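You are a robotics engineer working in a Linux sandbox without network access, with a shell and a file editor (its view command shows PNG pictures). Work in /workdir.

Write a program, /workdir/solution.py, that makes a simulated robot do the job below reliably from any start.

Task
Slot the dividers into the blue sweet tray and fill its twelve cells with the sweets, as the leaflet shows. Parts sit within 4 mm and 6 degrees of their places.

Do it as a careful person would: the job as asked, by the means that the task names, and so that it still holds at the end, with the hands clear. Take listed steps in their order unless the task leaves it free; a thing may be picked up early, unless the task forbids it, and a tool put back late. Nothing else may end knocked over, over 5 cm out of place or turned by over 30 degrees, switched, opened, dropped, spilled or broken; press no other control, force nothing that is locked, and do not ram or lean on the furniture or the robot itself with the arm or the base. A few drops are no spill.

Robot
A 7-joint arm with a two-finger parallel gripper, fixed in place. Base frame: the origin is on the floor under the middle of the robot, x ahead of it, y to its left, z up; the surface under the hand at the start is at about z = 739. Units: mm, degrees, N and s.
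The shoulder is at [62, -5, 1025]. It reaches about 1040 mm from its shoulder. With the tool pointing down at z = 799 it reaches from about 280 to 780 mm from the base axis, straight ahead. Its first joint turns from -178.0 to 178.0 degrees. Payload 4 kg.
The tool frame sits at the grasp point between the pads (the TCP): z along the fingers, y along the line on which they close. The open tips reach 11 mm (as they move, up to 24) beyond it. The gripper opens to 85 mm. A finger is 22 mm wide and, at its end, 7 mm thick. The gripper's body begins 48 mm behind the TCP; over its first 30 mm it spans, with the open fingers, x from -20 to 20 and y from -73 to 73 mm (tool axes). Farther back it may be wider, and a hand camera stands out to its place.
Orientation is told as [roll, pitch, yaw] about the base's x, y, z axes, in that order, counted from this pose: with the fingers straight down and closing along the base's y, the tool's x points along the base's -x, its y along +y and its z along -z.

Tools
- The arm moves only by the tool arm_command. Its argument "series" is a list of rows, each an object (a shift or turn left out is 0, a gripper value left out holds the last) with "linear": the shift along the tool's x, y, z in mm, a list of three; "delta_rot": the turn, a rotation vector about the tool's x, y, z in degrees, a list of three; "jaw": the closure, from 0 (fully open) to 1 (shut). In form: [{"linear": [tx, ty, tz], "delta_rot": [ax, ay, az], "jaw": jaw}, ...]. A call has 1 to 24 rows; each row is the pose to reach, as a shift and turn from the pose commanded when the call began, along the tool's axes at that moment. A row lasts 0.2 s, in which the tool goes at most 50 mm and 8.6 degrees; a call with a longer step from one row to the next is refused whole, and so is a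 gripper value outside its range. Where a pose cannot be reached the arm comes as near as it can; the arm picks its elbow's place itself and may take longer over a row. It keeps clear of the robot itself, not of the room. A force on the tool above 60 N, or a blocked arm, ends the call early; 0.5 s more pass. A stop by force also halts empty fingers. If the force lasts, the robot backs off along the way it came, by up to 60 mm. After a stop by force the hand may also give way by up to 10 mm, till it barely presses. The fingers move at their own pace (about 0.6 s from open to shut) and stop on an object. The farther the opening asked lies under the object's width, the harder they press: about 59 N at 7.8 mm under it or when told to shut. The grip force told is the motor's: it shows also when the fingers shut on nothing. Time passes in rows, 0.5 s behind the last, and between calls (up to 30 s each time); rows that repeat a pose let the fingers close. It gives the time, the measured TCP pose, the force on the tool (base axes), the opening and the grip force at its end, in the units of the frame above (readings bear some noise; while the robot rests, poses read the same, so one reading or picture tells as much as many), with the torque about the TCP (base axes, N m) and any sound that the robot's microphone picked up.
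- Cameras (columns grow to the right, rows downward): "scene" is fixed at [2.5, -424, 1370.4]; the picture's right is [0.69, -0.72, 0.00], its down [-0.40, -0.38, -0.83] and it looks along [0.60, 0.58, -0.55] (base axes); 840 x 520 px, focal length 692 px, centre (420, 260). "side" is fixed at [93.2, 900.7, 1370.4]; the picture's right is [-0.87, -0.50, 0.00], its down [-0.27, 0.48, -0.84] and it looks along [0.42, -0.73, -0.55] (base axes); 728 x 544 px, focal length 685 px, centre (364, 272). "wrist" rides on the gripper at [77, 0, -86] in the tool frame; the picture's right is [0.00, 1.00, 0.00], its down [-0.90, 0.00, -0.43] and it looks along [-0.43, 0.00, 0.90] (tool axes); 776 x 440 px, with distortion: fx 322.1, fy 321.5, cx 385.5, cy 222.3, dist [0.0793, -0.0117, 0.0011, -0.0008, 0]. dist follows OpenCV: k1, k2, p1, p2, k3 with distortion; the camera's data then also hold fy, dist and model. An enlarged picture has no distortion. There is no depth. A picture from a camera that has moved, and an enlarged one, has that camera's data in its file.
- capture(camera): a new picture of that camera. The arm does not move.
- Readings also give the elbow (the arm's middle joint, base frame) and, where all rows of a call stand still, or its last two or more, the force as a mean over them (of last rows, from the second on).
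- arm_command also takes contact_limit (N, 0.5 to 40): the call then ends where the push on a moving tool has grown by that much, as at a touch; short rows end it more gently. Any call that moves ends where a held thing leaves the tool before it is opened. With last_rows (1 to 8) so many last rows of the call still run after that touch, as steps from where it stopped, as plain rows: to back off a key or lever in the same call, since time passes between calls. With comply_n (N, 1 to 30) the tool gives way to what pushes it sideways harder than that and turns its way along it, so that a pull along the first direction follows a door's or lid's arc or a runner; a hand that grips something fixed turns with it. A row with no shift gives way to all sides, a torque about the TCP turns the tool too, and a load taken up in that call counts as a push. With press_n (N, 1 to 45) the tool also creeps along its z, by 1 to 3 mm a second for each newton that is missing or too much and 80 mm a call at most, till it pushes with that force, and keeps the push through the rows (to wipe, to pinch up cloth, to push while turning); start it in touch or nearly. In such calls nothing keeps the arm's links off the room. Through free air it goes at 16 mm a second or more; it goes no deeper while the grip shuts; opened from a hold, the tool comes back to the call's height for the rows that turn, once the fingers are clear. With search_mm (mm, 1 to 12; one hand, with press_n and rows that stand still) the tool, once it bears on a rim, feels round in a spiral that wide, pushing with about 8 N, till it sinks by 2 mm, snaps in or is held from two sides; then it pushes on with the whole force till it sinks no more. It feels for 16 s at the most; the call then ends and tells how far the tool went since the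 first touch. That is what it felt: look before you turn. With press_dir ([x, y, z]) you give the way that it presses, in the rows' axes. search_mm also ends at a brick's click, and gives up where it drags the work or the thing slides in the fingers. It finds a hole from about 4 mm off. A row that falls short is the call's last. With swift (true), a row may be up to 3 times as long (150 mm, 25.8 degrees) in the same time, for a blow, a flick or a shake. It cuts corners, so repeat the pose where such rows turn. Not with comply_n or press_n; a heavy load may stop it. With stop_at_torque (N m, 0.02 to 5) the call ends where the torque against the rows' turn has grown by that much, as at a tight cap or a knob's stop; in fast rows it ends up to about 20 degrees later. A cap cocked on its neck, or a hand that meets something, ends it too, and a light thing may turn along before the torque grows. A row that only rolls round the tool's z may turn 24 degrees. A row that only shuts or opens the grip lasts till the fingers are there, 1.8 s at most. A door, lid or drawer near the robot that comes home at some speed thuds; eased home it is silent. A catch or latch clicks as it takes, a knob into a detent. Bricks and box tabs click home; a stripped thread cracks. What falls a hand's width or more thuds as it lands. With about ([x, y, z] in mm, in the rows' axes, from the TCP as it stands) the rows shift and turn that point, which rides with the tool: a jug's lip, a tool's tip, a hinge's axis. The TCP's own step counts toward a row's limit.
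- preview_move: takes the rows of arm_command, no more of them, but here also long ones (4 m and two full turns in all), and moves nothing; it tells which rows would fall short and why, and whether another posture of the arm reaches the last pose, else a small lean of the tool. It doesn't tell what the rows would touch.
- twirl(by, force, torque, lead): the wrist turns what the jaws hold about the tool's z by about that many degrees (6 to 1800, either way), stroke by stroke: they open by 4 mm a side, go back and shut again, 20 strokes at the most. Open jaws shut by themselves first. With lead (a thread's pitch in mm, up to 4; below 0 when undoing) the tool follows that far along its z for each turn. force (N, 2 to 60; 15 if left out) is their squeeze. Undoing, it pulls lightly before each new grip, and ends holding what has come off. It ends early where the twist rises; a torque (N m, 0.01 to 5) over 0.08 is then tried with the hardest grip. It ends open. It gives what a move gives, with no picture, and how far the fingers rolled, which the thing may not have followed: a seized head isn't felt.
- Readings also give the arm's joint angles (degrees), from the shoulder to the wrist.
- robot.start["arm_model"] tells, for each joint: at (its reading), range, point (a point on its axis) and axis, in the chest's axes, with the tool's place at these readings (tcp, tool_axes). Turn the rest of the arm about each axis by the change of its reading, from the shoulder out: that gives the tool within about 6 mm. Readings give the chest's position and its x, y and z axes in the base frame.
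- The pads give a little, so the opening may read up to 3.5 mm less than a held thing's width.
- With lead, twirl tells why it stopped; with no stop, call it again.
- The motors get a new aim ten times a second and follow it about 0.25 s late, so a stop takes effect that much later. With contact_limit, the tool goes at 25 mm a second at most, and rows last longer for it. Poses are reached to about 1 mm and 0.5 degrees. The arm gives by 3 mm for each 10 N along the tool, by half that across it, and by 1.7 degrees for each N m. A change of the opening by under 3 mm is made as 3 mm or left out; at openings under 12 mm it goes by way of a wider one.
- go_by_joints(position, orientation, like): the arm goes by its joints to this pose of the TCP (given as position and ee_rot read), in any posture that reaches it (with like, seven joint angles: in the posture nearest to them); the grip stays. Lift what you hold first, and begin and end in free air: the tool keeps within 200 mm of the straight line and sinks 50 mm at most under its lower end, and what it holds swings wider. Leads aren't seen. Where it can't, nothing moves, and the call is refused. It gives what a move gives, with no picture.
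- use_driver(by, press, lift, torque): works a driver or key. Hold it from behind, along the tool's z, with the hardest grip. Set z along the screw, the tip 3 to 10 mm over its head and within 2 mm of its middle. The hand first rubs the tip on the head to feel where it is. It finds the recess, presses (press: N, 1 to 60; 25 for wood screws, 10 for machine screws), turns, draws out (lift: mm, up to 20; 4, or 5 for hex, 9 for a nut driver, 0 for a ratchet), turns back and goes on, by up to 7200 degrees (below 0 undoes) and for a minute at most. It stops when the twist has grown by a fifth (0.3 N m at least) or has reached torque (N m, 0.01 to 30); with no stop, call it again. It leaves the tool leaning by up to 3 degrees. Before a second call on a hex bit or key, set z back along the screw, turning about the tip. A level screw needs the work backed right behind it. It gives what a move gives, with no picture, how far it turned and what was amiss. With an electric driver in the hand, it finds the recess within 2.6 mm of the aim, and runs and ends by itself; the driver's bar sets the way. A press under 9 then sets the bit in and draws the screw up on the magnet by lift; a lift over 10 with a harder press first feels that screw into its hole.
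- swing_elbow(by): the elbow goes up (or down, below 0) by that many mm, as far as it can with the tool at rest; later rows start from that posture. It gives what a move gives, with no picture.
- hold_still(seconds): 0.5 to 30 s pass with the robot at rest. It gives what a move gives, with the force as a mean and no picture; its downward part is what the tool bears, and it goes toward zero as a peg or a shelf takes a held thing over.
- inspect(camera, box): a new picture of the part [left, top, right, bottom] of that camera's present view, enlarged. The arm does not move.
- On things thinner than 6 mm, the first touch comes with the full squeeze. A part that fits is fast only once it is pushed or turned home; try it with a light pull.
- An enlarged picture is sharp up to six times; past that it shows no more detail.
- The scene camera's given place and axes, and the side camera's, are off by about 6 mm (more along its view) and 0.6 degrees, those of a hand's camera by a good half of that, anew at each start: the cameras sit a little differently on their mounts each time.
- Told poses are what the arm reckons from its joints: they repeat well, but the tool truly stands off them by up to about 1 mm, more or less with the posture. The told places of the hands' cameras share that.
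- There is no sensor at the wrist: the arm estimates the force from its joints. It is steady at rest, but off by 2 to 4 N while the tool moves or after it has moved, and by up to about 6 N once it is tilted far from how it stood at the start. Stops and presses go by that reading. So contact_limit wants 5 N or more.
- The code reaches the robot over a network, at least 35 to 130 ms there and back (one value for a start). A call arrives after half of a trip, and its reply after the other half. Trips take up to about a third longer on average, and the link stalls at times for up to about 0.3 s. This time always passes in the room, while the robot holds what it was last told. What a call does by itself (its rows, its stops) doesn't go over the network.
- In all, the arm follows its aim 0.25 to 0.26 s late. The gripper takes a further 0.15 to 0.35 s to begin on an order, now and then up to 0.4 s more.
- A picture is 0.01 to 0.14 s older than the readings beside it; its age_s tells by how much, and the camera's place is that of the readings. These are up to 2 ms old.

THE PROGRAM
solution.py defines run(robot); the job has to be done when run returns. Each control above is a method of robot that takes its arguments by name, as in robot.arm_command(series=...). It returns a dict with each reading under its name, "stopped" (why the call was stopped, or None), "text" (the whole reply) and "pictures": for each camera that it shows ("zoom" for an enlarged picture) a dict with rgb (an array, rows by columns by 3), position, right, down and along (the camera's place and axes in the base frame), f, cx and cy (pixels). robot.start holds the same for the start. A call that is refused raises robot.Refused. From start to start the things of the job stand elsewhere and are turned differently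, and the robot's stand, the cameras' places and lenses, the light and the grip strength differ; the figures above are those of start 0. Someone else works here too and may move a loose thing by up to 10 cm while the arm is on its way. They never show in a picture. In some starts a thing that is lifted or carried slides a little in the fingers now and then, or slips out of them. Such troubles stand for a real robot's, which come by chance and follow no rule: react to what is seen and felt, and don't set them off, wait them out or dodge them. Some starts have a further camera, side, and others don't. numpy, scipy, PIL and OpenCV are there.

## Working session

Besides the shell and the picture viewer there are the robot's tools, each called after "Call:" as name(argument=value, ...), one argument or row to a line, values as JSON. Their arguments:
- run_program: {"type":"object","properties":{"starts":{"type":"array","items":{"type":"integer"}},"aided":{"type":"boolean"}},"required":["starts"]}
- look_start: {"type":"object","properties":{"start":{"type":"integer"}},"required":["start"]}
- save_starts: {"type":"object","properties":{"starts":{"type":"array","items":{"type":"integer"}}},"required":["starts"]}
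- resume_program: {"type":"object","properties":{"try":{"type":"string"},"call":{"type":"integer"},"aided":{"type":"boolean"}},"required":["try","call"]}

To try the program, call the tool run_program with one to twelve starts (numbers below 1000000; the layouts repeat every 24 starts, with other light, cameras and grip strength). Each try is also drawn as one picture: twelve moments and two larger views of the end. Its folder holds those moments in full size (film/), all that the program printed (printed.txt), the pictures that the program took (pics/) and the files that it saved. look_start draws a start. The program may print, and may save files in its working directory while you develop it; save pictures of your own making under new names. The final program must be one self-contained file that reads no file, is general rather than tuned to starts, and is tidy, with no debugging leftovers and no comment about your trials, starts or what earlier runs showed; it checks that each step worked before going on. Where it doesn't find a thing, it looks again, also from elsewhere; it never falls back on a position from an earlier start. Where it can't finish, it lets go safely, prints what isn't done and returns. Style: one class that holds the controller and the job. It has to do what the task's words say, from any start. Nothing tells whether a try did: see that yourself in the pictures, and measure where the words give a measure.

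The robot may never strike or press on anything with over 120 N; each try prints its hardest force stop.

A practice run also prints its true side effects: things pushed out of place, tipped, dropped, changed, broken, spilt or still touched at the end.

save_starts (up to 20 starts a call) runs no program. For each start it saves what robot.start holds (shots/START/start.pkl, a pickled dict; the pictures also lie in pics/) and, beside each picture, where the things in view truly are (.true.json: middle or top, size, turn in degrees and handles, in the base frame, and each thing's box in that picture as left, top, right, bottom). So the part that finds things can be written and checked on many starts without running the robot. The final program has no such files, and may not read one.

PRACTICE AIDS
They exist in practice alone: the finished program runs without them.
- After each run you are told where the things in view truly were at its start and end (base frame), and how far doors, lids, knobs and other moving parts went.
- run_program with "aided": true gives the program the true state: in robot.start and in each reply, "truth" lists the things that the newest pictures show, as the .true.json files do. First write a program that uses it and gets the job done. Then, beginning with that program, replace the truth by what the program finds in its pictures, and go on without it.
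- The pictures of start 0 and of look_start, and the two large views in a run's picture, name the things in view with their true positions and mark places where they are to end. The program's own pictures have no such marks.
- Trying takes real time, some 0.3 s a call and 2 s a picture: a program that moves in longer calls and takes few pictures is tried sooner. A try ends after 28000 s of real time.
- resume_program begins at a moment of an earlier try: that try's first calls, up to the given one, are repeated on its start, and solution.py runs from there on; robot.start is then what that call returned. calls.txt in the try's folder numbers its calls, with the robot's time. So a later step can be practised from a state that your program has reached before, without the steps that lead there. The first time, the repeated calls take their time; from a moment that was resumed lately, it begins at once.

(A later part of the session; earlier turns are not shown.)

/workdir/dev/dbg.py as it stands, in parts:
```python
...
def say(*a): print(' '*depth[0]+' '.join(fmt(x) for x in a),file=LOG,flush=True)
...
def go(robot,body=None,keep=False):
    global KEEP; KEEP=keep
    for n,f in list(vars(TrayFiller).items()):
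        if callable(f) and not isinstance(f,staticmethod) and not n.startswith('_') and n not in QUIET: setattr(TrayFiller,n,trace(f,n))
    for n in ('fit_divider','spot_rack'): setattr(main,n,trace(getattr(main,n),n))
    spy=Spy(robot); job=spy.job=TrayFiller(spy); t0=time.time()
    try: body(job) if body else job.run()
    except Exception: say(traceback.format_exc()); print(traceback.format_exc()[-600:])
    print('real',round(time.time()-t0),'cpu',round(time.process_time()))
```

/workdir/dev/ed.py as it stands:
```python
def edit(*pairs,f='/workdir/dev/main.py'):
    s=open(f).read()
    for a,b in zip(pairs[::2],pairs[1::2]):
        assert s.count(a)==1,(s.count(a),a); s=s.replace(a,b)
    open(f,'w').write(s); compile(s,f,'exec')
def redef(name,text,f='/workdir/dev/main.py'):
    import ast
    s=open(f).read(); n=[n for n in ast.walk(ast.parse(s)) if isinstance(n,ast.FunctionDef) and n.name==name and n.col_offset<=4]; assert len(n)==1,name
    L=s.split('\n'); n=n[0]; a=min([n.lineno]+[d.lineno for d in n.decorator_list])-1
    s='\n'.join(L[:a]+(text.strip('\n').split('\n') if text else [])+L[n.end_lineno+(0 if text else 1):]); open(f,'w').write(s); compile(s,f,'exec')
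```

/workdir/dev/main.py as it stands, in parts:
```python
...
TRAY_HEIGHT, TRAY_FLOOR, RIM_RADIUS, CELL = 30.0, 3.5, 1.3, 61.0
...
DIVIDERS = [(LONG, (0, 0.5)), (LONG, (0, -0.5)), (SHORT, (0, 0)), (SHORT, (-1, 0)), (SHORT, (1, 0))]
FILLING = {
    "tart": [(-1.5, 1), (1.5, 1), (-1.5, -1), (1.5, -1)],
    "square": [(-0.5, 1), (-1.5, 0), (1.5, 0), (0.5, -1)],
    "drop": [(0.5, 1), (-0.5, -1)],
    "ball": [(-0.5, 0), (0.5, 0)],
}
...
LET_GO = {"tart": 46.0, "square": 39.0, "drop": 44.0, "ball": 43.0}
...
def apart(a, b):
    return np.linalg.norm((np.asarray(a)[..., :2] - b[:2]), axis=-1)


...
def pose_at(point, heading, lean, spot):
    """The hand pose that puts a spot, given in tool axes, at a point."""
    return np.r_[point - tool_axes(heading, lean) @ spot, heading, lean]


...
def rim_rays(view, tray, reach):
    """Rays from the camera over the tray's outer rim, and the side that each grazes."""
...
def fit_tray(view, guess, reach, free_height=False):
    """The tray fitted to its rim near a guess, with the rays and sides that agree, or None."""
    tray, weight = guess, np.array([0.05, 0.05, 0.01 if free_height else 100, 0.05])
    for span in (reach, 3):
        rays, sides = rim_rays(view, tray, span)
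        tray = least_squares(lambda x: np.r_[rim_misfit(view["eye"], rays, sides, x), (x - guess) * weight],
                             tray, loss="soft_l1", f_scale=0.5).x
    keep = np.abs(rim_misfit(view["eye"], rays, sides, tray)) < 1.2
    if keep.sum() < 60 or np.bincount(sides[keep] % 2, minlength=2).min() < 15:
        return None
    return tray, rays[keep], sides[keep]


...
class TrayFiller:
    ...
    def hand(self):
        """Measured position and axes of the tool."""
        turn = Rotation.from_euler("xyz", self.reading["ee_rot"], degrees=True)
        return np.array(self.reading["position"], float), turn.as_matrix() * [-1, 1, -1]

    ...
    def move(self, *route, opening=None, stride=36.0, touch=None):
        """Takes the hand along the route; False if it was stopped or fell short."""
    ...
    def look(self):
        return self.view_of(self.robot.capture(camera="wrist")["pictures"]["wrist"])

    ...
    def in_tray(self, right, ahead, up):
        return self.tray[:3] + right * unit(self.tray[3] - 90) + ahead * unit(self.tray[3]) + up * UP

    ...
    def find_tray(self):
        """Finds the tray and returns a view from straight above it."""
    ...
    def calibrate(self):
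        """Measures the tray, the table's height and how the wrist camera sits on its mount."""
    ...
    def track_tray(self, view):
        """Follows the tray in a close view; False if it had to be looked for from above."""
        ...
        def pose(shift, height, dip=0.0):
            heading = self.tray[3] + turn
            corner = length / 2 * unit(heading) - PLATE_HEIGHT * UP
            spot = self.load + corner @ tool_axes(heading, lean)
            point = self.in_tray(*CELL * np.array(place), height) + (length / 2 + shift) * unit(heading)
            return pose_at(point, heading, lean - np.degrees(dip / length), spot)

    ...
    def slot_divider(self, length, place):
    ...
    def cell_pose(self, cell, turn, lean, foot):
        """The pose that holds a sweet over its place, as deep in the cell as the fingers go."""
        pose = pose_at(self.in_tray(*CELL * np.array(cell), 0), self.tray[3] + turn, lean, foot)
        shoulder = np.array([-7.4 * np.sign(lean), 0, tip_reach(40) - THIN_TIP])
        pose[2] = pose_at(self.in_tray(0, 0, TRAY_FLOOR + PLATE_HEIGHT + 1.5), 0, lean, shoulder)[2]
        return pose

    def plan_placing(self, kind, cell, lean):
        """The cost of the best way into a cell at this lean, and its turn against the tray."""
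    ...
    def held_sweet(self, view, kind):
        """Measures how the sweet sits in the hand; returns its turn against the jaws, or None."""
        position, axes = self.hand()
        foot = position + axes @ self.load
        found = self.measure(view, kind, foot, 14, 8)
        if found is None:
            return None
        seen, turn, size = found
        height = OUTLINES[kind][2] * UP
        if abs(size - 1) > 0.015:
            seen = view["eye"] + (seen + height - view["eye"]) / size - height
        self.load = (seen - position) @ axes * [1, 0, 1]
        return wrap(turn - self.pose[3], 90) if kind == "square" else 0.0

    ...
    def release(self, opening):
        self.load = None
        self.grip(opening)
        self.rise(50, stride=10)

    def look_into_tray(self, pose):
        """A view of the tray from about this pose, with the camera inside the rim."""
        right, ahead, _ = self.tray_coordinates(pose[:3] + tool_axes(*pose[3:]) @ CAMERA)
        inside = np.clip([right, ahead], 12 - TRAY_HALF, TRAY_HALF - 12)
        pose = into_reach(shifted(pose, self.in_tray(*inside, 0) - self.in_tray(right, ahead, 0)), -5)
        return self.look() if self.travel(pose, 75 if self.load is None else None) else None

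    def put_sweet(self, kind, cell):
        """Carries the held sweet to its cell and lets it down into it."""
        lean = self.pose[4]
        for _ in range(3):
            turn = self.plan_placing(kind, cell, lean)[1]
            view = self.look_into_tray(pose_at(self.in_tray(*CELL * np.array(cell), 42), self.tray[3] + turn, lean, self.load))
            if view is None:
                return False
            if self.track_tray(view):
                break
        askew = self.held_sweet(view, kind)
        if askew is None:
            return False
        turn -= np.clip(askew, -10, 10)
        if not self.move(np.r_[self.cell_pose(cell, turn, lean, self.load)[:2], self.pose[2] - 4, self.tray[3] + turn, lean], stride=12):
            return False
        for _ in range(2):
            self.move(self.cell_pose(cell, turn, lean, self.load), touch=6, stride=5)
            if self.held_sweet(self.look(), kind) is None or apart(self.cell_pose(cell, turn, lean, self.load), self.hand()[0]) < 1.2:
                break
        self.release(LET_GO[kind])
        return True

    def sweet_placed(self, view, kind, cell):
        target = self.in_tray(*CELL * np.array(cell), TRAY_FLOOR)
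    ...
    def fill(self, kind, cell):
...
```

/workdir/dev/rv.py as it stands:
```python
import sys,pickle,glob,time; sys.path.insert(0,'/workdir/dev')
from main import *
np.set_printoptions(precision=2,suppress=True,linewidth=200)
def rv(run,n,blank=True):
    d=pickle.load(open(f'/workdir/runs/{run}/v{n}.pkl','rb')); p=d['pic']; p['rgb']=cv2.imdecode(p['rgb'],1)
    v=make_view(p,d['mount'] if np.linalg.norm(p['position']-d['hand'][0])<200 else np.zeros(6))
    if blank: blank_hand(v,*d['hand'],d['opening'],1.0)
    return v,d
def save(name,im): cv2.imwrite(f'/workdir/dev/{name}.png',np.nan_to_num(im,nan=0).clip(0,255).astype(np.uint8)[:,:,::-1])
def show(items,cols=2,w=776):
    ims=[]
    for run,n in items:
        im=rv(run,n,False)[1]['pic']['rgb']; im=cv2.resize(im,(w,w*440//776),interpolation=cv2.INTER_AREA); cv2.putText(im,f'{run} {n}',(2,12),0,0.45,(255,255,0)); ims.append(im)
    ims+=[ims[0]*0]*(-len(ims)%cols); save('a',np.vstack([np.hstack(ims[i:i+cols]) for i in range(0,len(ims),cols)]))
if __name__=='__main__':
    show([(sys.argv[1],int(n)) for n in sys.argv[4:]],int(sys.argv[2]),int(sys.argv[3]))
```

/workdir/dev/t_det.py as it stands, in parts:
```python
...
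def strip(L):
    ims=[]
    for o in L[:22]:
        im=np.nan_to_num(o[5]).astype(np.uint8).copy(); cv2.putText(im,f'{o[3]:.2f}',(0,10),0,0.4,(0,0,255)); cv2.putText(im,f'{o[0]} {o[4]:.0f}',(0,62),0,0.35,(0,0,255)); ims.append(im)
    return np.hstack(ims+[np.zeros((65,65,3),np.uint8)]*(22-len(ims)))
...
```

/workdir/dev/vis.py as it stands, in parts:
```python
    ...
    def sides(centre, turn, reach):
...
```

```bash
cd /workdir; sed -n 200,347p runs/017_start0/log.txt | grep -v "^ *> \|capture\|inspect" | cut -c1-150 | uniq
```

```text
  < plan_grasp ([598.2 -26.4 776.5  -2.8  15. ] True) room 39.9 turn 0
  #120 arm 18 t 311.0 [597.8 -26.3 811.6] F [ 0.6 -1.1  0. ] op 75.1 0.2 j [ 20  42  36 103 -48  33  41] 
  < measure ([602.2 -26.1 738.6] 0 0.999) off [-0.3  0.6  0. ]
  < plan_grasp ([597.9 -25.8 776.5  -2.8  15. ] True) room 39.8 turn -4.44e-16
  #123 arm 5 t 312.9 [597.2 -26.  801.9] F [-0.7  0.  -0.4] op 54.0 0.1 j [ 19  43  35 104 -49  31  42] 
  #124 arm 7 t 314.8 [597.6 -25.6 775.8] F [-2.5  0.2 -1.4] op 54.0 0 j [ 17  45  31 104 -52  28  45] 
  < measure ([602.2 -26.2 738.6] 0 0.998) off [ 0.  -0.1  0. ]
  #127 arm 1 t 316.2 [597.5 -25.9 776.6] F [-2.5 -0.2 -0.2] op 37.9 2.3 j [ 17  45  31 104 -52  28  45] 
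  #128 arm 6 t 318.0 [597.4 -26.2 818.3] F [-1.1  0.7 -2. ] op 37.9 3.2 j [ 20  41  36 103 -46  33  40] 
 < take_sweet True
  #129 arm 24 t 323.7 [694.7 141.6 832.9] F [-2.6  0.1 -1.1] op 37.9 3 j [ 42  60  55  69 -40  60 -30] 
  #130 arm 2 t 324.6 [710.6 143.3 817.9] F [-0.3 -2.6 -1.1] op 37.9 3.4 j [ 40  63  54  65 -41  60 -31] 
  < track_tray True [655.5 213.4 738.6   7. ] err [-0.5 -0.6 -0.4 -0. ]
   < measure ([714.  140.5 780. ] 0 0.966) off [ 0.1 -0.   0. ]
  < held_sweet 0 load [-8.2 -0.  41.6]
  #133 arm 3 t 326.0 [724.6 132.2 814.5] F [-2.7 -0.5 -2.1] op 37.9 2.5 j [ 38  64  53  62 -41  61 -30] 
  #134 arm 7 t 328.0 [724.9 131.8 789.3] F [-1.1 -0.5 -1.2] op 37.9 3.1 j [ 38  66  52  63 -41  58 -31] 
   < measure ([727.3 129.7 747. ] 0 0.998) off [ 0.1 -0.3  0. ]
  < held_sweet 0 load [-8.   0.  41.7]
  #137 arm 1 t 329.2 [724.9 132.  789.3] F [-1.1 -0.6 -0.7] op 45.6 0.1 j [ 38  66  52  63 -41  58 -31] 
  #138 arm 4 t 330.6 [724.9 131.7 812.6] F [-2.6  0.8 -1.2] op 45.6 0.1 j [ 38  64  54  62 -41  61 -31] 
 < put_sweet True
 #139 arm 5 t 332.3 [709.9 143.2 827.4] F [-1.1  0.  -2.3] op 75.6 0 j [ 40  62  54  65 -40  61 -31] 
 < track_tray True [655.8 213.3 738.6   6.9] err [-0.2 -0.7 -0.4 -0.1]
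  < measure ([728.3 128.6 742.1] 0 1.01) off [ 0.9 -1.2  0. ]
 < sweet_placed True tart (1.5 1) TRUE
< fill None
  < plan_grasp ([401.7 -66.9 775.9 -11.1   5. ] True) room 38.0 turn 0
  #142 arm 23 t 337.9 [401.9 -66.6 811.1] F [-1.5 -0.3 -1.8] op 75.6 0 j [ 18  29  40 129 -44  28  45] 
  < measure ([403.3 -67.2 738.6] 0 1) off [-0.1  0.1  0. ]
  < plan_grasp ([401.6 -66.9 775.9 -11.1   5. ] True) room 37.9 turn -1.78e-15
  #145 arm 5 t 339.8 [401.1 -67.3 801.4] F [-2.5 -1.   0.9] op 53.5 0.1 j [ 17  31  39 130 -48  27  49] 
  #146 arm 7 t 341.8 [401.4 -66.6 775.6] F [-0.1 -1.8  0.8] op 53.5 0.2 j [ 12  34  32 130 -55  22  55] 
  < measure ([403.2 -67.  738.6] 0 1) off [-0.2  0.2  0. ]
  #149 arm 1 t 343.2 [401.5 -67.2 776.5] F [-1.1 -3.2  1.8] op 38.9 3.6 j [ 13  34  33 130 -53  23  54] 
  #150 arm 6 t 345.0 [402.4 -66.7 817.9] F [-1.3 -0.5 -2. ] op 38.9 2.1 j [ 21  29  43 128 -43  30  44] 
 < take_sweet True
  #151 arm 18 t 349.2 [583.3 297.5 818.1] F [-0.6 -0.5 -1.3] op 38.9 2.6 j [ 56  59  54  72 -44  66 -41] 
     HELD coconut tart [-0.1  0.2 26.2] tilt 0 yaw -6.93
  < track_tray True [656.  213.8 738.6   7. ] err [ 0.  -0.2 -0.4 -0. ]
       HELD coconut tart [-0.1  0.2 26.2] tilt 0 yaw -6.93
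   < measure ([585.1 296.1 780.8] 0 0.965) off [ 0.2 -0.3  0. ]
  < held_sweet 0 load [-3.8 -0.  41.3]
  #154 arm 2 t 350.4 [584.2 296.8 813.8] F [-0.6 -0.3 -0.3] op 38.9 2.6 j [ 56  59  54  72 -44  66 -40] 
  #155 arm 7 t 352.4 [584.8 296.8 788.6] F [-1.  -2.3  0.3] op 38.9 2.2 j [ 56  61  52  73 -45  63 -40] 
     HELD coconut tart [-0.9 -0.  26.6] tilt 0 yaw -6.97
       HELD coconut tart [-0.9 -0.  26.6] tilt 0 yaw -6.97
   < measure ([584.9 296.8 747.1] 0 0.995) off [ 0.1 -0.3  0. ]
  < held_sweet 0 load [-3.5  0.  41.4]
  #158 arm 1 t 353.9 [584.7 297.3 789.1] F [-0.4 -1.9  0.9] op 46.1 0 j [ 56  61  52  73 -45  64 -40] 
  #159 arm 4 t 355.2 [585.1 297.  811.2] F [ 0.2 -1.5 -1.6] op 46.1 0.1 j [ 56  59  53  72 -43  66 -41] 
 < put_sweet True
 #160 arm 5 t 356.8 [584.7 296.5 825.4] F [-0.9 -1.6 -1.9] op 75.1 0.1 j [ 56  59  54  71 -44  68 -41] 
 < track_tray True [655.9 213.6 738.6   6.8] err [-0.1 -0.4 -0.4 -0.2]
  < measure ([586.2 295.4 742.1] 0 1.01) off [ 1.8 -1.8  0. ]
 < sweet_placed True tart (-1.5 -1) TRUE ([2.7 2.4 0. ] 0 37.0)
< fill None
  #163 arm 15 t 360.6 [ 420.9  -11.2 1000.6] F [-0.4 -0.5 -2. ] op 85.2 0.2 j [ 55   5  64 113  -8  55  19] 
  #165 arm 3 t 362.2 [ 426.8  -66.  1000.3] F [-2.1 -0.5  0.1] op 85.2 0 j [ 46   8  68 112 -15  56  35] 
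  #167 arm 3 t 363.7 [ 482.2  -59.5 1000.2] F [-1.5  0.4 -2.6] op 85.2 0.1 j [ 37  18  63 103 -24  60  40] 
  #169 arm 7 t 367.2 [661.8  18.5 984.3] F [-1.3 -1.5 -1.4] op 85.2 0 j [ 32  28  47  99 -51  36  49] 
  #171 arm 3 t 368.7 [668.4 -36.6 984.2] F [-0.2 -0.4  0.5] op 85.2 0.1 j [ 23  29  46  97 -54  39  57] 
  #173 arm 3 t 370.2 [613.3 -41.8 984.9] F [-0.6  1.9 -1.1] op 85.2 0.2 j [ 25  22  46 107 -53  35  60] 
  #175 arm 14 t 375.2 [614.3 405.9 985.1] F [ 0.4 -0.2 -1. ] op 85.2 0 j [ 76  49  65  76 -39  48  -8] 
  #177 arm 3 t 376.8 [608.3 459.1 984.3] F [-2.1 -0.9 -1.6] op 85.2 0.1 j [ 76  53  65  67 -38  53 -15] 
  #179 arm 3 t 378.3 [553.5 452.9 984.9] F [-1.4 -0.2 -1.5] op 85.2 0 j [ 85  50  68  77 -37  50 -16] 
  #181 arm 7 t 381.7 [ 373.3  375.9 1001.3] F [-0.6 -0.5 -0.3] op 85.2 0 j [ 97  34  71  90 -30  70 -16] 
  #183 arm 3 t 383.3 [ 367.1  430.1 1000.7] F [-0.4 -0.9 -2.1] op 85.2 0 j [ 95  39  68  81 -32  74 -22] 
  #185 arm 3 t 384.8 [ 421.9  437.  1001.3] F [-2.3 -0.3  0.3] op 85.2 0.1 j [ 86  43  66  72 -35  77 -19] 
 < survey None 8 ((square [-207  -89]) (square [ 277 -167]) (square [ 113 -267]) (ball [-193   10]) (ball [298  91]) (drop [-223   88]) (drop [ 187 -1
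Traceback (most recent call last):
  File "/workdir/dev/dbg.py", line 61, in go
    try: body(job) if body else job.run()
         ~~~~^^^^^
  File "solution.py", line 7, in body
    for cell in cells: j.fill(kind, cell)
                       ~~~~~~^^^^^^^^^^^^
  File "/workdir/dev/dbg.py", line 39, in g
    try: r=f(*a,**k)
           ~^^^^^^^^
  File "/workdir/dev/main.py", line 971, in fill
    raise RuntimeError(f"a {kind} could not be put in its cell")
RuntimeError: a tart could not be put in its cell
```

```bash
cd /workdir/dev; python rv.py 017_start0 2 620 62 109 113 118
```

```text
(no output)
```

View /workdir/dev/a.png

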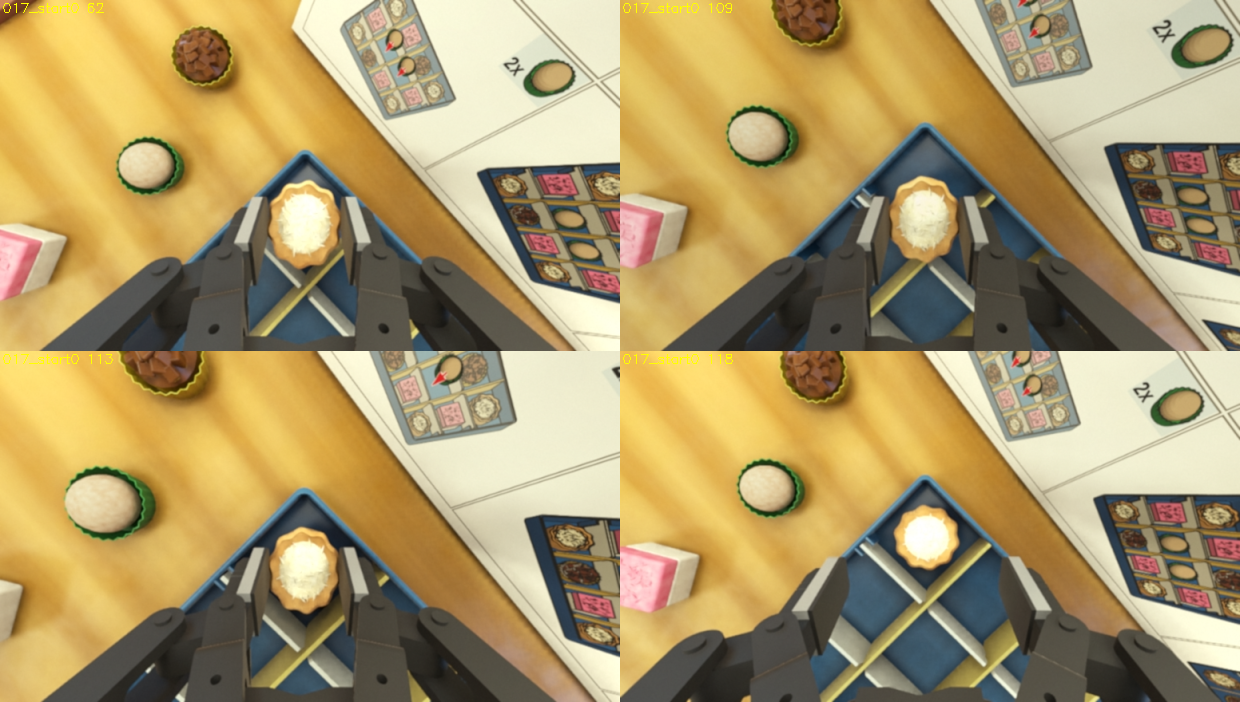

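```bash
cd /workdir/dev; cat > e1.py <<'EOF'
from ed import *
edit("if keep.sum() < 60 or np.bincount(sides[keep] % 2, minlength=2).min() < 15:",
     "if keep.sum() < max(24, len(keep) / 2) or np.bincount(sides[keep] % 2, minlength=2).min() < 8:",
     'if abs(size - 1) > 0.015:', 'if abs(size - 1) > 0.015 and kind != "tart":')
redef('put_sweet','''
    def put_sweet(self, kind, cell):
        """Carries the held sweet to its cell and lets it down into it."""
        lean = self.pose[4]
        for again in (False, True):
            turn = self.plan_placing(kind, cell, lean)[1]
            view = self.look_into_tray(pose_at(self.in_tray(*CELL * np.array(cell), 42), self.tray[3] + turn, lean, self.load))
            if view is None:
                return False
            if again or self.track_tray(view):
                break
        askew = self.held_sweet(view, kind)
        if askew is None:
            return False
        turn -= np.clip(askew, -10, 10)
        if not self.move(np.r_[self.cell_pose(cell, turn, lean, self.load)[:2], self.pose[2] - 4, self.tray[3] + turn, lean], stride=12):
            return False
        for _ in range(2):
            self.move(self.cell_pose(cell, turn, lean, self.load), touch=6, stride=5)
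            if self.held_sweet(self.look(), kind) is None or apart(self.cell_pose(cell, turn, lean, self.load), self.hand()[0]) < 1.2:
                break
        self.release(LET_GO[kind])
        return True
''')
EOF
python e1.py; python - <<'EOF'
from rv import *
v,d=rv('017_start0',62); f=fit_tray(v,d['tray'],8); print(f and (f[0]-d['tray'],np.bincount(f[2]))); print(np.bincount(rim_rays(v,d['tray'],3)[1]))
EOF
cat > /workdir/solution.py <<'EOF'
import sys; sys.path.insert(0,'/workdir/dev')
def body(j):
    from dbg import FILLING, DIVIDERS, say
    any(j.calibrate() for _ in range(3))
    for d in DIVIDERS: j.slot_divider(*d)
    for kind, cells in FILLING.items():
        for cell in cells:
            try: j.fill(kind, cell)
            except RuntimeError as e: say('FAIL',str(e)); print(e)
    j.find_tray()
def run(robot):
    import dbg; dbg.go(robot,body,True)
EOF
sed -i 's/print(traceback.format_exc()\[-600:\])/print(traceback.format_exc()[-200:])/' dbg.py; df -h /workdir | tail -1
```

```text
(array([ 0.1 , -0.03,  0.  ,  0.07]), array([15, 15]))
[15 15]
/dev/vda        252G  3.6G   78G   5% /
```

Call:
run_program(
  starts=[0,1,2,3,4,5,6,7],
  aided=true,
)

```text
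start 0: the program ran to its end; ended at 591 s after 458 calls; force stops 0; side effects: none; picture: runs/018_start0/film.png
truly, at the start (base frame, mm): blue sweet tray middle [654.0, 212.0, 754.0], turned -83.0 degrees; long divider middle [479.0, 218.0, 758.0], turned -93.0 degrees; long divider middle [508.0, 216.0, 758.0], turned -93.0 degrees; short divider middle [392.0, 223.0, 758.0], turned -93.0 degrees; short divider middle [421.0, 222.0, 758.0], turned -93.0 degrees; short divider middle [450.0, 220.0, 758.0], turned -93.0 degrees; coconut tart middle [432.0, 479.0, 750.0], turned -123.0 degrees; coconut drop middle [719.0, 446.0, 753.0], turned -111.0 degrees; pink coconut square middle [506.0, 498.0, 753.0], turned 100.0 degrees; coconut tart middle [412.0, 382.0, 750.0], turned 124.0 degrees; pink coconut square middle [541.0, 410.0, 753.0], turned 34.0 degrees; tamarind ball middle [643.0, 407.0, 754.0], turned -31.0 degrees; tamarind ball middle [784.0, -73.0, 754.0], turned 123.0 degrees; pink coconut square middle [405.0, 69.0, 753.0], turned 32.0 degrees; coconut tart middle [403.0, -67.0, 750.0], turned 72.0 degrees; pink coconut square middle [523.0, -81.0, 753.0], turned -7.0 degrees
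truly, at the end (base frame, mm): blue sweet tray middle [649.0, 209.0, 754.0], turned -82.0 degrees; long divider middle [619.0, 204.0, 757.0], turned -82.0 degrees; long divider middle [680.0, 213.0, 757.0], turned -82.0 degrees; short divider middle [658.0, 149.0, 757.0], turned -172.0 degrees; short divider middle [641.0, 269.0, 757.0], turned -173.0 degrees; short divider middle [649.0, 208.0, 757.0], turned -173.0 degrees; coconut tart middle [576.0, 292.0, 754.0], turned 149.0 degrees; coconut drop middle [711.0, 191.0, 757.0], turned -141.0 degrees; pink coconut square middle [639.0, 289.0, 757.0], turned 9.0 degrees; coconut tart middle [697.0, 309.0, 754.0], turned 157.0 degrees; pink coconut square middle [708.0, 249.0, 757.0], turned 8.0 degrees; tamarind ball middle [645.0, 240.0, 758.0], turned -40.0 degrees; tamarind ball middle [652.0, 176.0, 758.0], turned -178.0 degrees; pink coconut square middle [595.0, 172.0, 757.0], turned 8.0 degrees; coconut tart middle [601.0, 110.0, 754.0], turned 134.0 degrees; pink coconut square middle [416.0, 323.0, 753.0], turned 42.0 degrees
a square could not be put in its cell
real 584 cpu 26

start 1: the program ran to its end; ended at 52 s after 26 calls; force stops 0; side effects: long divider1 is still touched; picture: runs/018_start1/film.png
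truly, at the start (base frame, mm): blue sweet tray middle [708.0, 205.0, 751.0], turned -95.0 degrees; long divider middle [550.0, 218.0, 755.0], turned -100.0 degrees; long divider middle [579.0, 214.0, 755.0], turned -100.0 degrees; short divider middle [464.0, 233.0, 755.0], turned -100.0 degrees; short divider middle [493.0, 228.0, 755.0], turned -100.0 degrees; short divider middle [521.0, 223.0, 755.0], turned -100.0 degrees; coconut tart middle [488.0, 443.0, 747.0], turned -32.0 degrees; coconut drop middle [749.0, 393.0, 750.0], turned 152.0 degrees; pink coconut square middle [617.0, 393.0, 749.0], turned 111.0 degrees; coconut tart middle [787.0, 484.0, 747.0], turned -139.0 degrees; pink coconut square middle [542.0, 516.0, 749.0], turned -114.0 degrees; tamarind ball middle [619.0, 488.0, 751.0], turned -167.0 degrees; tamarind ball middle [612.0, 33.0, 751.0], turned 62.0 degrees; pink coconut square middle [699.0, 8.0, 749.0], turned -70.0 degrees; coconut tart middle [502.0, -56.0, 747.0], turned 1.0 degrees; pink coconut square middle [782.0, -67.0, 749.0], turned 144.0 degrees
truly, at the end (base frame, mm): blue sweet tray middle [709.0, 206.0, 751.0], turned -95.0 degrees; long divider middle [550.0, 218.0, 755.0], turned -100.0 degrees; long divider middle [739.0, 202.0, 755.0], turned -95.0 degrees; short divider middle [464.0, 233.0, 755.0], turned -100.0 degrees; short divider middle [493.0, 228.0, 755.0], turned -100.0 degrees; short divider middle [521.0, 223.0, 755.0], turned -100.0 degrees; coconut tart middle [488.0, 443.0, 747.0], turned -32.0 degrees; coconut drop middle [749.0, 393.0, 750.0], turned 152.0 degrees; pink coconut square middle [617.0, 393.0, 749.0], turned 111.0 degrees; coconut tart middle [787.0, 484.0, 747.0], turned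 -139.0 degrees; pink coconut square middle [542.0, 516.0, 749.0], turned -114.0 degrees; tamarind ball middle [619.0, 488.0, 751.0], turned -167.0 degrees; tamarind ball middle [612.0, 33.0, 751.0], turned 62.0 degrees; pink coconut square middle [699.0, 8.0, 749.0], turned -70.0 degrees; coconut tart middle [502.0, -56.0, 747.0], turned 1.0 degrees; pink coconut square middle [782.0, -67.0, 749.0], turned 144.0 degrees
ine 39, in g
    try: r=f(*a,**k)
           ~^^^^^^^^
  File "/workdir/dev/main.py", line 732, in slot_divider
    raise RuntimeError("a divider did not go in")
RuntimeError: a divider did not go in

real 42 cpu 2

start 2: the program ran to its end; ended at 1095 s after 877 calls; force stops 0; side effects: none; picture: runs/018_start2/film.png
truly, at the start (base frame, mm): blue sweet tray middle [730.0, 40.0, 757.0], turned -94.0 degrees; long divider middle [556.0, 74.0, 761.0], turned -93.0 degrees; long divider middle [585.0, 72.0, 761.0], turned -93.0 degrees; short divider middle [469.0, 79.0, 761.0], turned -93.0 degrees; short divider middle [498.0, 77.0, 761.0], turned -93.0 degrees; short divider middle [527.0, 76.0, 761.0], turned -93.0 degrees; coconut tart middle [670.0, 232.0, 753.0], turned 164.0 degrees; coconut drop middle [479.0, 246.0, 756.0], turned 102.0 degrees; pink coconut square middle [514.0, 318.0, 756.0], turned 160.0 degrees; coconut tart middle [861.0, 282.0, 753.0], turned -60.0 degrees; pink coconut square middle [775.0, 220.0, 756.0], turned 30.0 degrees; tamarind ball middle [599.0, 276.0, 757.0], turned 14.0 degrees; tamarind ball middle [456.0, -241.0, 757.0], turned 10.0 degrees; pink coconut square middle [596.0, -133.0, 756.0], turned -144.0 degrees; coconut tart middle [763.0, -219.0, 753.0], turned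 0.0 degrees; pink coconut square middle [680.0, -195.0, 756.0], turned -130.0 degrees
truly, at the end (base frame, mm): blue sweet tray middle [727.0, 41.0, 757.0], turned -94.0 degrees; long divider middle [697.0, 43.0, 760.0], turned -94.0 degrees; long divider middle [758.0, 39.0, 760.0], turned -94.0 degrees; short divider middle [724.0, -20.0, 760.0], turned 176.0 degrees; short divider middle [731.0, 102.0, 760.0], turned 176.0 degrees; short divider middle [727.0, 41.0, 760.0], turned 176.0 degrees; coconut tart middle [793.0, 130.0, 757.0], turned -177.0 degrees; coconut drop middle [669.0, 74.0, 760.0], turned 118.0 degrees; pink coconut square middle [733.0, 133.0, 760.0], turned 176.0 degrees; coconut tart middle [673.0, 137.0, 757.0], turned -25.0 degrees; pink coconut square middle [793.0, 67.0, 760.0], turned 87.0 degrees; tamarind ball middle [727.0, 69.0, 761.0], turned 29.0 degrees; tamarind ball middle [723.0, 9.0, 761.0], turned 84.0 degrees; pink coconut square middle [723.0, -51.0, 760.0], turned -5.0 degrees; coconut tart middle [784.0, -54.0, 757.0], turned -33.0 degrees; pink coconut square middle [722.0, -49.0, 787.0], turned -11.0 degrees
a square could not be put in its cell
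a drop could not be put in its cell
a drop could not be put in its cell
real 1135 cpu 170

start 3: the program ran to its end; ended at 1125 s after 854 calls; force stops 0; side effects: none; picture: runs/018_start3/film.png
truly, at the start (base frame, mm): blue sweet tray middle [720.0, 56.0, 764.0], turned -103.0 degrees; long divider middle [561.0, 98.0, 768.0], turned -98.0 degrees; long divider middle [590.0, 94.0, 768.0], turned -98.0 degrees; short divider middle [475.0, 110.0, 768.0], turned -98.0 degrees; short divider middle [504.0, 106.0, 768.0], turned -98.0 degrees; short divider middle [532.0, 102.0, 768.0], turned -98.0 degrees; coconut tart middle [637.0, 249.0, 760.0], turned -9.0 degrees; coconut drop middle [893.0, 319.0, 763.0], turned -33.0 degrees; pink coconut square middle [511.0, 232.0, 762.0], turned -11.0 degrees; coconut tart middle [546.0, 328.0, 760.0], turned 169.0 degrees; pink coconut square middle [552.0, 393.0, 762.0], turned -3.0 degrees; tamarind ball middle [750.0, 306.0, 764.0], turned 163.0 degrees; tamarind ball middle [784.0, -138.0, 764.0], turned 104.0 degrees; pink coconut square middle [676.0, -255.0, 762.0], turned 128.0 degrees; coconut tart middle [529.0, -109.0, 760.0], turned 90.0 degrees; pink coconut square middle [516.0, -217.0, 762.0], turned -70.0 degrees
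truly, at the end (base frame, mm): blue sweet tray middle [728.0, 61.0, 764.0], turned -102.0 degrees; long divider middle [698.0, 67.0, 767.0], turned -102.0 degrees; long divider middle [757.0, 54.0, 767.0], turned -102.0 degrees; short divider middle [715.0, 1.0, 767.0], turned 167.0 degrees; short divider middle [741.0, 120.0, 767.0], turned 168.0 degrees; short divider middle [728.0, 61.0, 767.0], turned 167.0 degrees; coconut tart middle [808.0, 137.0, 764.0], turned 47.0 degrees; coconut drop middle [766.0, 21.0, 794.0], turned -3.0 degrees; pink coconut square middle [797.0, 77.0, 766.0], turned -13.0 degrees; coconut tart middle [547.0, 336.0, 760.0], turned 166.0 degrees; pink coconut square middle [748.0, 150.0, 766.0], turned -12.0 degrees; tamarind ball middle [731.0, 90.0, 768.0], turned 172.0 degrees; tamarind ball middle [719.0, 29.0, 768.0], turned 148.0 degrees; pink coconut square middle [676.0, -255.0, 762.0], turned 128.0 degrees; coconut tart middle [649.0, -15.0, 764.0], turned 137.0 degrees; pink coconut square middle [664.0, 43.0, 766.0], turned -13.0 degrees
a tart could not be put in its cell
a square could not be put in its cell
a drop could not be put in its cell
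a drop could not be put in its cell
real 1123 cpu 159

start 4: the program ran to its end; ended at 123 s after 63 calls; force stops 0; side effects: none; picture: runs/018_start4/film.png
truly, at the start (base frame, mm): blue sweet tray middle [654.0, 291.0, 749.0], turned -62.0 degrees; long divider middle [500.0, 222.0, 753.0], turned -56.0 degrees; long divider middle [524.0, 238.0, 753.0], turned -56.0 degrees; short divider middle [427.0, 173.0, 753.0], turned -56.0 degrees; short divider middle [452.0, 190.0, 753.0], turned -56.0 degrees; short divider middle [476.0, 206.0, 753.0], turned -56.0 degrees; coconut tart middle [383.0, 497.0, 745.0], turned -155.0 degrees; coconut drop middle [559.0, 559.0, 748.0], turned 78.0 degrees; pink coconut square middle [579.0, 458.0, 748.0], turned -64.0 degrees; coconut tart middle [453.0, 539.0, 745.0], turned -12.0 degrees; pink coconut square middle [360.0, 366.0, 748.0], turned -93.0 degrees; tamarind ball middle [410.0, 422.0, 749.0], turned 114.0 degrees; tamarind ball middle [504.0, 64.0, 749.0], turned -79.0 degrees; pink coconut square middle [785.0, 113.0, 748.0], turned -154.0 degrees; coconut tart middle [861.0, 255.0, 745.0], turned 66.0 degrees; pink coconut square middle [669.0, 7.0, 748.0], turned 104.0 degrees
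truly, at the end (base frame, mm): blue sweet tray middle [649.0, 287.0, 749.0], turned -62.0 degrees; long divider middle [621.0, 273.0, 752.0], turned -62.0 degrees; long divider middle [675.0, 302.0, 752.0], turned -62.0 degrees; short divider middle [427.0, 173.0, 753.0], turned -57.0 degrees; short divider middle [451.0, 189.0, 753.0], turned -57.0 degrees; short divider middle [476.0, 205.0, 758.0], turned -56.0 degrees; coconut tart middle [383.0, 497.0, 745.0], turned -155.0 degrees; coconut drop middle [559.0, 559.0, 748.0], turned 78.0 degrees; pink coconut square middle [579.0, 458.0, 748.0], turned -64.0 degrees; coconut tart middle [453.0, 539.0, 745.0], turned -12.0 degrees; pink coconut square middle [360.0, 366.0, 748.0], turned -93.0 degrees; tamarind ball middle [410.0, 422.0, 749.0], turned 114.0 degrees; tamarind ball middle [504.0, 64.0, 749.0], turned -79.0 degrees; pink coconut square middle [785.0, 113.0, 748.0], turned -154.0 degrees; coconut tart middle [861.0, 255.0, 745.0], turned 66.0 degrees; pink coconut square middle [669.0, 7.0, 748.0], turned 104.0 degrees
f(*a,**k)
           ~^^^^^^^^
  File "/workdir/dev/main.py", line 677, in find_divider
    raise RuntimeError("a divider was not found in the rack")
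RuntimeError: a divider was not found in the rack

real 100 cpu 6

start 5: the program ran to its end; ended at 615 s after 436 calls; force stops 0; side effects: sweet0 on the floor; sweet4 on the floor; picture: runs/018_start5/film.png
truly, at the start (base frame, mm): blue sweet tray middle [668.0, 124.0, 753.0], turned -86.0 degrees; long divider middle [493.0, 101.0, 757.0], turned -84.0 degrees; long divider middle [522.0, 104.0, 757.0], turned -84.0 degrees; short divider middle [407.0, 93.0, 757.0], turned -84.0 degrees; short divider middle [436.0, 96.0, 757.0], turned -84.0 degrees; short divider middle [464.0, 98.0, 757.0], turned -84.0 degrees; coconut tart middle [544.0, 377.0, 749.0], turned -132.0 degrees; coconut drop middle [467.0, 261.0, 752.0], turned -82.0 degrees; pink coconut square middle [395.0, 296.0, 752.0], turned -35.0 degrees; coconut tart middle [710.0, 321.0, 749.0], turned -143.0 degrees; pink coconut square middle [474.0, 420.0, 752.0], turned 112.0 degrees; tamarind ball middle [708.0, 445.0, 753.0], turned -117.0 degrees; tamarind ball middle [452.0, -180.0, 753.0], turned -84.0 degrees; pink coconut square middle [723.0, -151.0, 752.0], turned 136.0 degrees; coconut tart middle [485.0, -98.0, 749.0], turned -117.0 degrees; pink coconut square middle [753.0, -64.0, 752.0], turned -105.0 degrees
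truly, at the end (base frame, mm): blue sweet tray middle [669.0, 125.0, 753.0], turned -86.0 degrees; long divider middle [639.0, 122.0, 756.0], turned -86.0 degrees; long divider middle [700.0, 127.0, 756.0], turned -86.0 degrees; short divider middle [674.0, 64.0, 756.0], turned -176.0 degrees; short divider middle [665.0, 186.0, 756.0], turned -176.0 degrees; short divider middle [670.0, 124.0, 756.0], turned -176.0 degrees; coconut tart middle [-214.0, -1149.0, 9.0], turned 23.0 degrees; coconut drop middle [607.0, 151.0, 756.0], turned -67.0 degrees; pink coconut square middle [613.0, 90.0, 756.0], turned -85.0 degrees; coconut tart middle [723.0, 220.0, 753.0], turned -45.0 degrees; pink coconut square middle [621.0, 306.0, 16.0], turned 58.0 degrees; tamarind ball middle [666.0, 155.0, 757.0], turned -106.0 degrees; tamarind ball middle [671.0, 92.0, 757.0], turned -10.0 degrees; pink coconut square middle [679.0, 35.0, 760.0], turned 174.0 degrees; coconut tart middle [616.0, 30.0, 753.0], turned -55.0 degrees; pink coconut square middle [730.0, 160.0, 756.0], turned -176.0 degrees
the arm does not get to where it has to work
the arm does not get to where it has to work
the arm does not get to where it has to work
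a drop could not be put in its cell
real 604 cpu 47

start 6: the program ran to its end; ended at 943 s after 719 calls; force stops 0; side effects: none; picture: runs/018_start6/film.png
truly, at the start (base frame, mm): blue sweet tray middle [690.0, 26.0, 748.0], turned -101.0 degrees; long divider middle [541.0, 84.0, 752.0], turned -100.0 degrees; long divider middle [569.0, 79.0, 752.0], turned -100.0 degrees; short divider middle [455.0, 99.0, 752.0], turned -100.0 degrees; short divider middle [483.0, 94.0, 752.0], turned -100.0 degrees; short divider middle [512.0, 89.0, 752.0], turned -100.0 degrees; coconut tart middle [523.0, 403.0, 744.0], turned 97.0 degrees; coconut drop middle [713.0, 256.0, 747.0], turned 131.0 degrees; pink coconut square middle [830.0, 168.0, 747.0], turned -170.0 degrees; coconut tart middle [613.0, 258.0, 744.0], turned 39.0 degrees; pink coconut square middle [595.0, 340.0, 747.0], turned 165.0 degrees; tamarind ball middle [502.0, 278.0, 748.0], turned -149.0 degrees; tamarind ball middle [802.0, -244.0, 748.0], turned 75.0 degrees; pink coconut square middle [414.0, -131.0, 747.0], turned 84.0 degrees; coconut tart middle [640.0, -173.0, 744.0], turned -115.0 degrees; pink coconut square middle [561.0, -137.0, 747.0], turned -105.0 degrees
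truly, at the end (base frame, mm): blue sweet tray middle [688.0, 28.0, 748.0], turned -100.0 degrees; long divider middle [658.0, 33.0, 751.0], turned -100.0 degrees; long divider middle [718.0, 22.0, 751.0], turned -100.0 degrees; short divider middle [677.0, -32.0, 751.0], turned 170.0 degrees; short divider middle [699.0, 87.0, 751.0], turned 170.0 degrees; short divider middle [688.0, 27.0, 751.0], turned 170.0 degrees; coconut tart middle [612.0, -52.0, 748.0], turned 89.0 degrees; coconut drop middle [750.0, -13.0, 758.0], turned 77.0 degrees; pink coconut square middle [706.0, 118.0, 751.0], turned 170.0 degrees; coconut tart middle [764.0, 107.0, 748.0], turned 50.0 degrees; pink coconut square middle [595.0, 340.0, 747.0], turned 165.0 degrees; tamarind ball middle [692.0, 56.0, 752.0], turned -145.0 degrees; tamarind ball middle [683.0, -3.0, 752.0], turned 128.0 degrees; pink coconut square middle [624.0, 9.0, 751.0], turned 82.0 degrees; coconut tart middle [731.0, -73.0, 748.0], turned 145.0 degrees; pink coconut square middle [526.0, -100.0, 747.0], turned -131.0 degrees
a square could not be put in its cell
the arm does not get to where it has to work
the arm does not get to where it has to work
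real 930 cpu 117

start 7: the program ran to its end; ended at 884 s after 679 calls; force stops 0; side effects: none; picture: runs/018_start7/film.png
truly, at the start (base frame, mm): blue sweet tray middle [689.0, 327.0, 753.0], turned -80.0 degrees; long divider middle [526.0, 297.0, 757.0], turned -68.0 degrees; long divider middle [553.0, 308.0, 757.0], turned -68.0 degrees; short divider middle [445.0, 265.0, 757.0], turned -68.0 degrees; short divider middle [472.0, 276.0, 757.0], turned -68.0 degrees; short divider middle [499.0, 286.0, 757.0], turned -68.0 degrees; coconut tart middle [451.0, 540.0, 749.0], turned -59.0 degrees; coconut drop middle [564.0, 509.0, 752.0], turned 48.0 degrees; pink coconut square middle [428.0, 421.0, 752.0], turned -121.0 degrees; coconut tart middle [842.0, 544.0, 749.0], turned 42.0 degrees; pink coconut square middle [648.0, 589.0, 752.0], turned 26.0 degrees; tamarind ball middle [672.0, 528.0, 753.0], turned -66.0 degrees; tamarind ball middle [616.0, 77.0, 753.0], turned 112.0 degrees; pink coconut square middle [785.0, 159.0, 752.0], turned -88.0 degrees; coconut tart middle [531.0, 100.0, 749.0], turned 177.0 degrees; pink coconut square middle [732.0, 54.0, 752.0], turned -68.0 degrees
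truly, at the end (base frame, mm): blue sweet tray middle [703.0, 335.0, 753.0], turned -74.0 degrees; long divider middle [674.0, 325.0, 756.0], turned -74.0 degrees; long divider middle [732.0, 343.0, 756.0], turned -74.0 degrees; short divider middle [719.0, 275.0, 757.0], turned -163.0 degrees; short divider middle [687.0, 393.0, 756.0], turned -163.0 degrees; short divider middle [703.0, 335.0, 757.0], turned -163.0 degrees; coconut tart middle [618.0, 406.0, 753.0], turned -100.0 degrees; coconut drop middle [630.0, 344.0, 756.0], turned 60.0 degrees; pink coconut square middle [464.0, 411.0, 756.0], turned -81.0 degrees; coconut tart middle [735.0, 439.0, 753.0], turned 42.0 degrees; pink coconut square middle [728.0, 257.0, 784.0], turned -107.0 degrees; tamarind ball middle [694.0, 363.0, 757.0], turned -1.0 degrees; tamarind ball middle [708.0, 304.0, 757.0], turned 163.0 degrees; pink coconut square middle [752.0, 381.0, 756.0], turned -164.0 degrees; coconut tart middle [787.0, 263.0, 753.0], turned -165.0 degrees; pink coconut square middle [734.0, 253.0, 756.0], turned -84.0 degrees
a square could not be put in its cell
a square could not be put in its cell
real 886 cpu 86
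```

```bash
cd /workdir/runs; cat > ../dev/ev.py <<'EOF'
import sys,re,glob
for d in sorted(glob.glob(f'/workdir/runs/{sys.argv[1]}_start*'),key=lambda s:int(s.split('start')[-1])):
    if len(sys.argv)>2 and d.split('start')[-1] not in sys.argv[2:]: continue
    out=[];stack=[]
    for i,l in enumerate(open(d+'/log.txt'),1):
        s=l.strip()
        if s.startswith('> '):
            stack.append(s.split()[1])
            if len(stack)==1 and stack[0] in('fill','slot_divider'): out.append('|'+s.split()[2][:2])
            if stack[-1] in ('survey','relay','take_posture'): out.append(stack[-1][:6])
        elif s.startswith('< '):
            n=s.split()[1]
            while stack and stack.pop()!=n: pass
            if n=='sweet_placed':
                m=re.search(r'TRUE \(\[\s*(\S+)\s+(\S+)\s+(\S+)\s*\] (\S+) (\S+)\)',s); out.append(s.split()[2][0]+(f'({m[1]},{m[2]}'+(f' y{m[5]}' if 'square' in s else '')+(f' T{m[4]}' if m[4]!='0' else '')+')' if m else ''))
            if n=='take_sweet' and 'None' in s: out.append(f'nottaken@{i}')
            if n=='put_sweet' and 'False' in s: out.append(f'notput@{i}')
        elif s.startswith('FAIL'): out.append(f'FAIL@{i}'); stack=[]
        for k in('STOP','SOUND','SHORT'):
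            if k in s: out.append((k if 'left' not in s or k!='STOP' else 'LEFT')+f'[{stack[-1][:8] if stack else ""}]@{i}')
    print(d.split('_')[-1],' '.join(out))
EOF
python ../dev/ev.py 018
```

```text
start0 take_p |24 STOP[insert_d]@45 |24 STOP[insert_d]@76 |18 STOP[insert_d]@107 |18 STOP[insert_d]@138 |18 STOP[insert_d]@169 |ta survey T(0.2,-0.4) |ta LEFT[take_swe]@280 T |ta T(-0.5,0.8) |ta T(-0.2,0.4) |sq T(-0.9,3.3 y0) |sq F(13.,0.6 y0) |sq relay relay relay STOP[relay]@666 relay relay relay FAIL@776 |sq STOP[put_swee]@810 T(-0.5,1.9 y0) |dr F(-3.1,-1.9) |dr STOP[put_swee]@919 F |ba T(-0.8,0.4) |ba F(2.6,-1.6)
start1 take_p |24 STOP[insert_d]@45
start2 take_p |24 STOP[insert_d]@43 |24 STOP[insert_d]@74 |18 STOP[insert_d]@105 |18 |18 |ta survey T(-1.8,-2.4) |ta LEFT[take_swe]@277 nottaken@278 survey T(-0.6,1.5) |ta T(-0.4,-0.6) |ta T |sq relay survey relay survey relay T(0.,2. y1) |sq T(-0.6,-1.4 y0) |sq notput@760 survey STOP[put_swee]@828 F(0.6,1.4 y-1) |sq survey FAIL@873 |dr nottaken@891 survey nottaken@937 survey nottaken@983 survey nottaken@1029 survey nottaken@1075 survey nottaken@1121 survey FAIL@1151 |dr notput@1184 survey nottaken@1221 survey nottaken@1265 survey nottaken@1303 survey nottaken@1339 survey nottaken@1375 survey FAIL@1403 |ba F(2.6,-3.) |ba T(1.7,-1.8)
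start3 take_p |24 STOP[insert_d]@43 |24 |18 STOP[insert_d]@105 |18 STOP[insert_d]@136 |18 STOP[insert_d]@167 |ta survey T(-0.1,0.7) |ta relay T |ta relay survey notput@428 survey notput@484 survey relay survey notput@594 survey STOP[take_swe]@633 nottaken@634 survey FAIL@664 |ta T(-1.1,0.1) |sq F(1.2,2.8 y-1) |sq T(0.5,1. y0) |sq nottaken@862 survey nottaken@908 survey nottaken@961 survey nottaken@1014 survey nottaken@1060 survey nottaken@1106 survey FAIL@1136 |sq T(0.5,2.8 y-1) |dr notput@1229 survey notput@1291 survey survey FAIL@1346 |dr survey FAIL@1374 |ba F(1.5,-3.1) |ba F(2.7,-2.2)
start4 take_p |24 STOP[insert_d]@43 |24 STOP[insert_d]@74 |18 LEFT[take_div]@96
start5 take_p |24 |24 STOP[insert_d]@74 |18 |18 |18 STOP[insert_d]@167 |ta survey T(0.5,-0.5) |ta SHORT[put_swee]@281 take_p SHORT[put_swee]@286 take_p FAIL@291 |ta SOUND[take_swe]@296 LEFT[take_swe]@312 nottaken@313 survey SHORT[put_swee]@363 take_p SHORT[put_swee]@368 take_p FAIL@373 |ta SOUND[take_swe]@378 T(-0.4,1.5) |sq T(-0.2,2.3 y0) |sq SHORT[put_swee]@515 take_p SHORT[put_swee]@520 take_p FAIL@525 |sq SOUND[take_swe]@530 STOP[put_swee]@562 F(-1.,3.7 y-10.0 T90) |sq T(0.5,2.7 y1) |dr F |dr notput@728 survey survey FAIL@783 |ba T(0.4,-0.9) |ba T(2.6,-0.3)
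start6 take_p |24 STOP[insert_d]@43 |24 STOP[insert_d]@74 |18 STOP[insert_d]@105 |18 STOP[insert_d]@136 |18 STOP[insert_d]@167 |ta survey T(0.5,0.1) |ta T(0.5,-1.1) |ta T |ta notput@395 survey T(0.5,0.) |sq SHORT[take_swe]@481 take_p relay survey relay survey relay survey relay survey relay survey relay survey FAIL@807 |sq T(-0.3,2.1 y0) |sq SHORT[put_swee]@892 take_p SHORT[put_swee]@897 take_p FAIL@902 |sq SOUND[take_swe]@907 nottaken@911 survey nottaken@955 survey T(-0.7,1.3 y2) |dr notput@1071 survey SHORT[put_swee]@1120 take_p SHORT[put_swee]@1125 take_p FAIL@1130 |dr SOUND[take_swe]@1135 nottaken@1139 survey T |ba F(2.2,-0.9) |ba T(0.9,0.5)
start7 take_p |24 |24 |18 STOP[insert_d]@105 |18 |18 |ta survey LEFT[take_swe]@222 nottaken@223 survey LEFT[take_swe]@270 nottaken@271 survey relay T(-1.7,-1.9) |ta T(-0.3,1.1) |ta T(0.3,-1.1) |ta T |sq relay survey SHORT[take_swe]@610 take_p T(-1.5,-0.5 y1) |sq relay relay relay relay relay LEFT[relay]@820 survey relay FAIL@882 |sq notput@922 survey STOP[put_swee]@990 F(-1.2,-0.7 y0) |sq survey FAIL@1038 |dr F |dr F(2.4,-6.1) |ba T(1.1,0.1) |ba LEFT[put_swee]@1252 notput@1253 survey T(0.7,-3.7)
```

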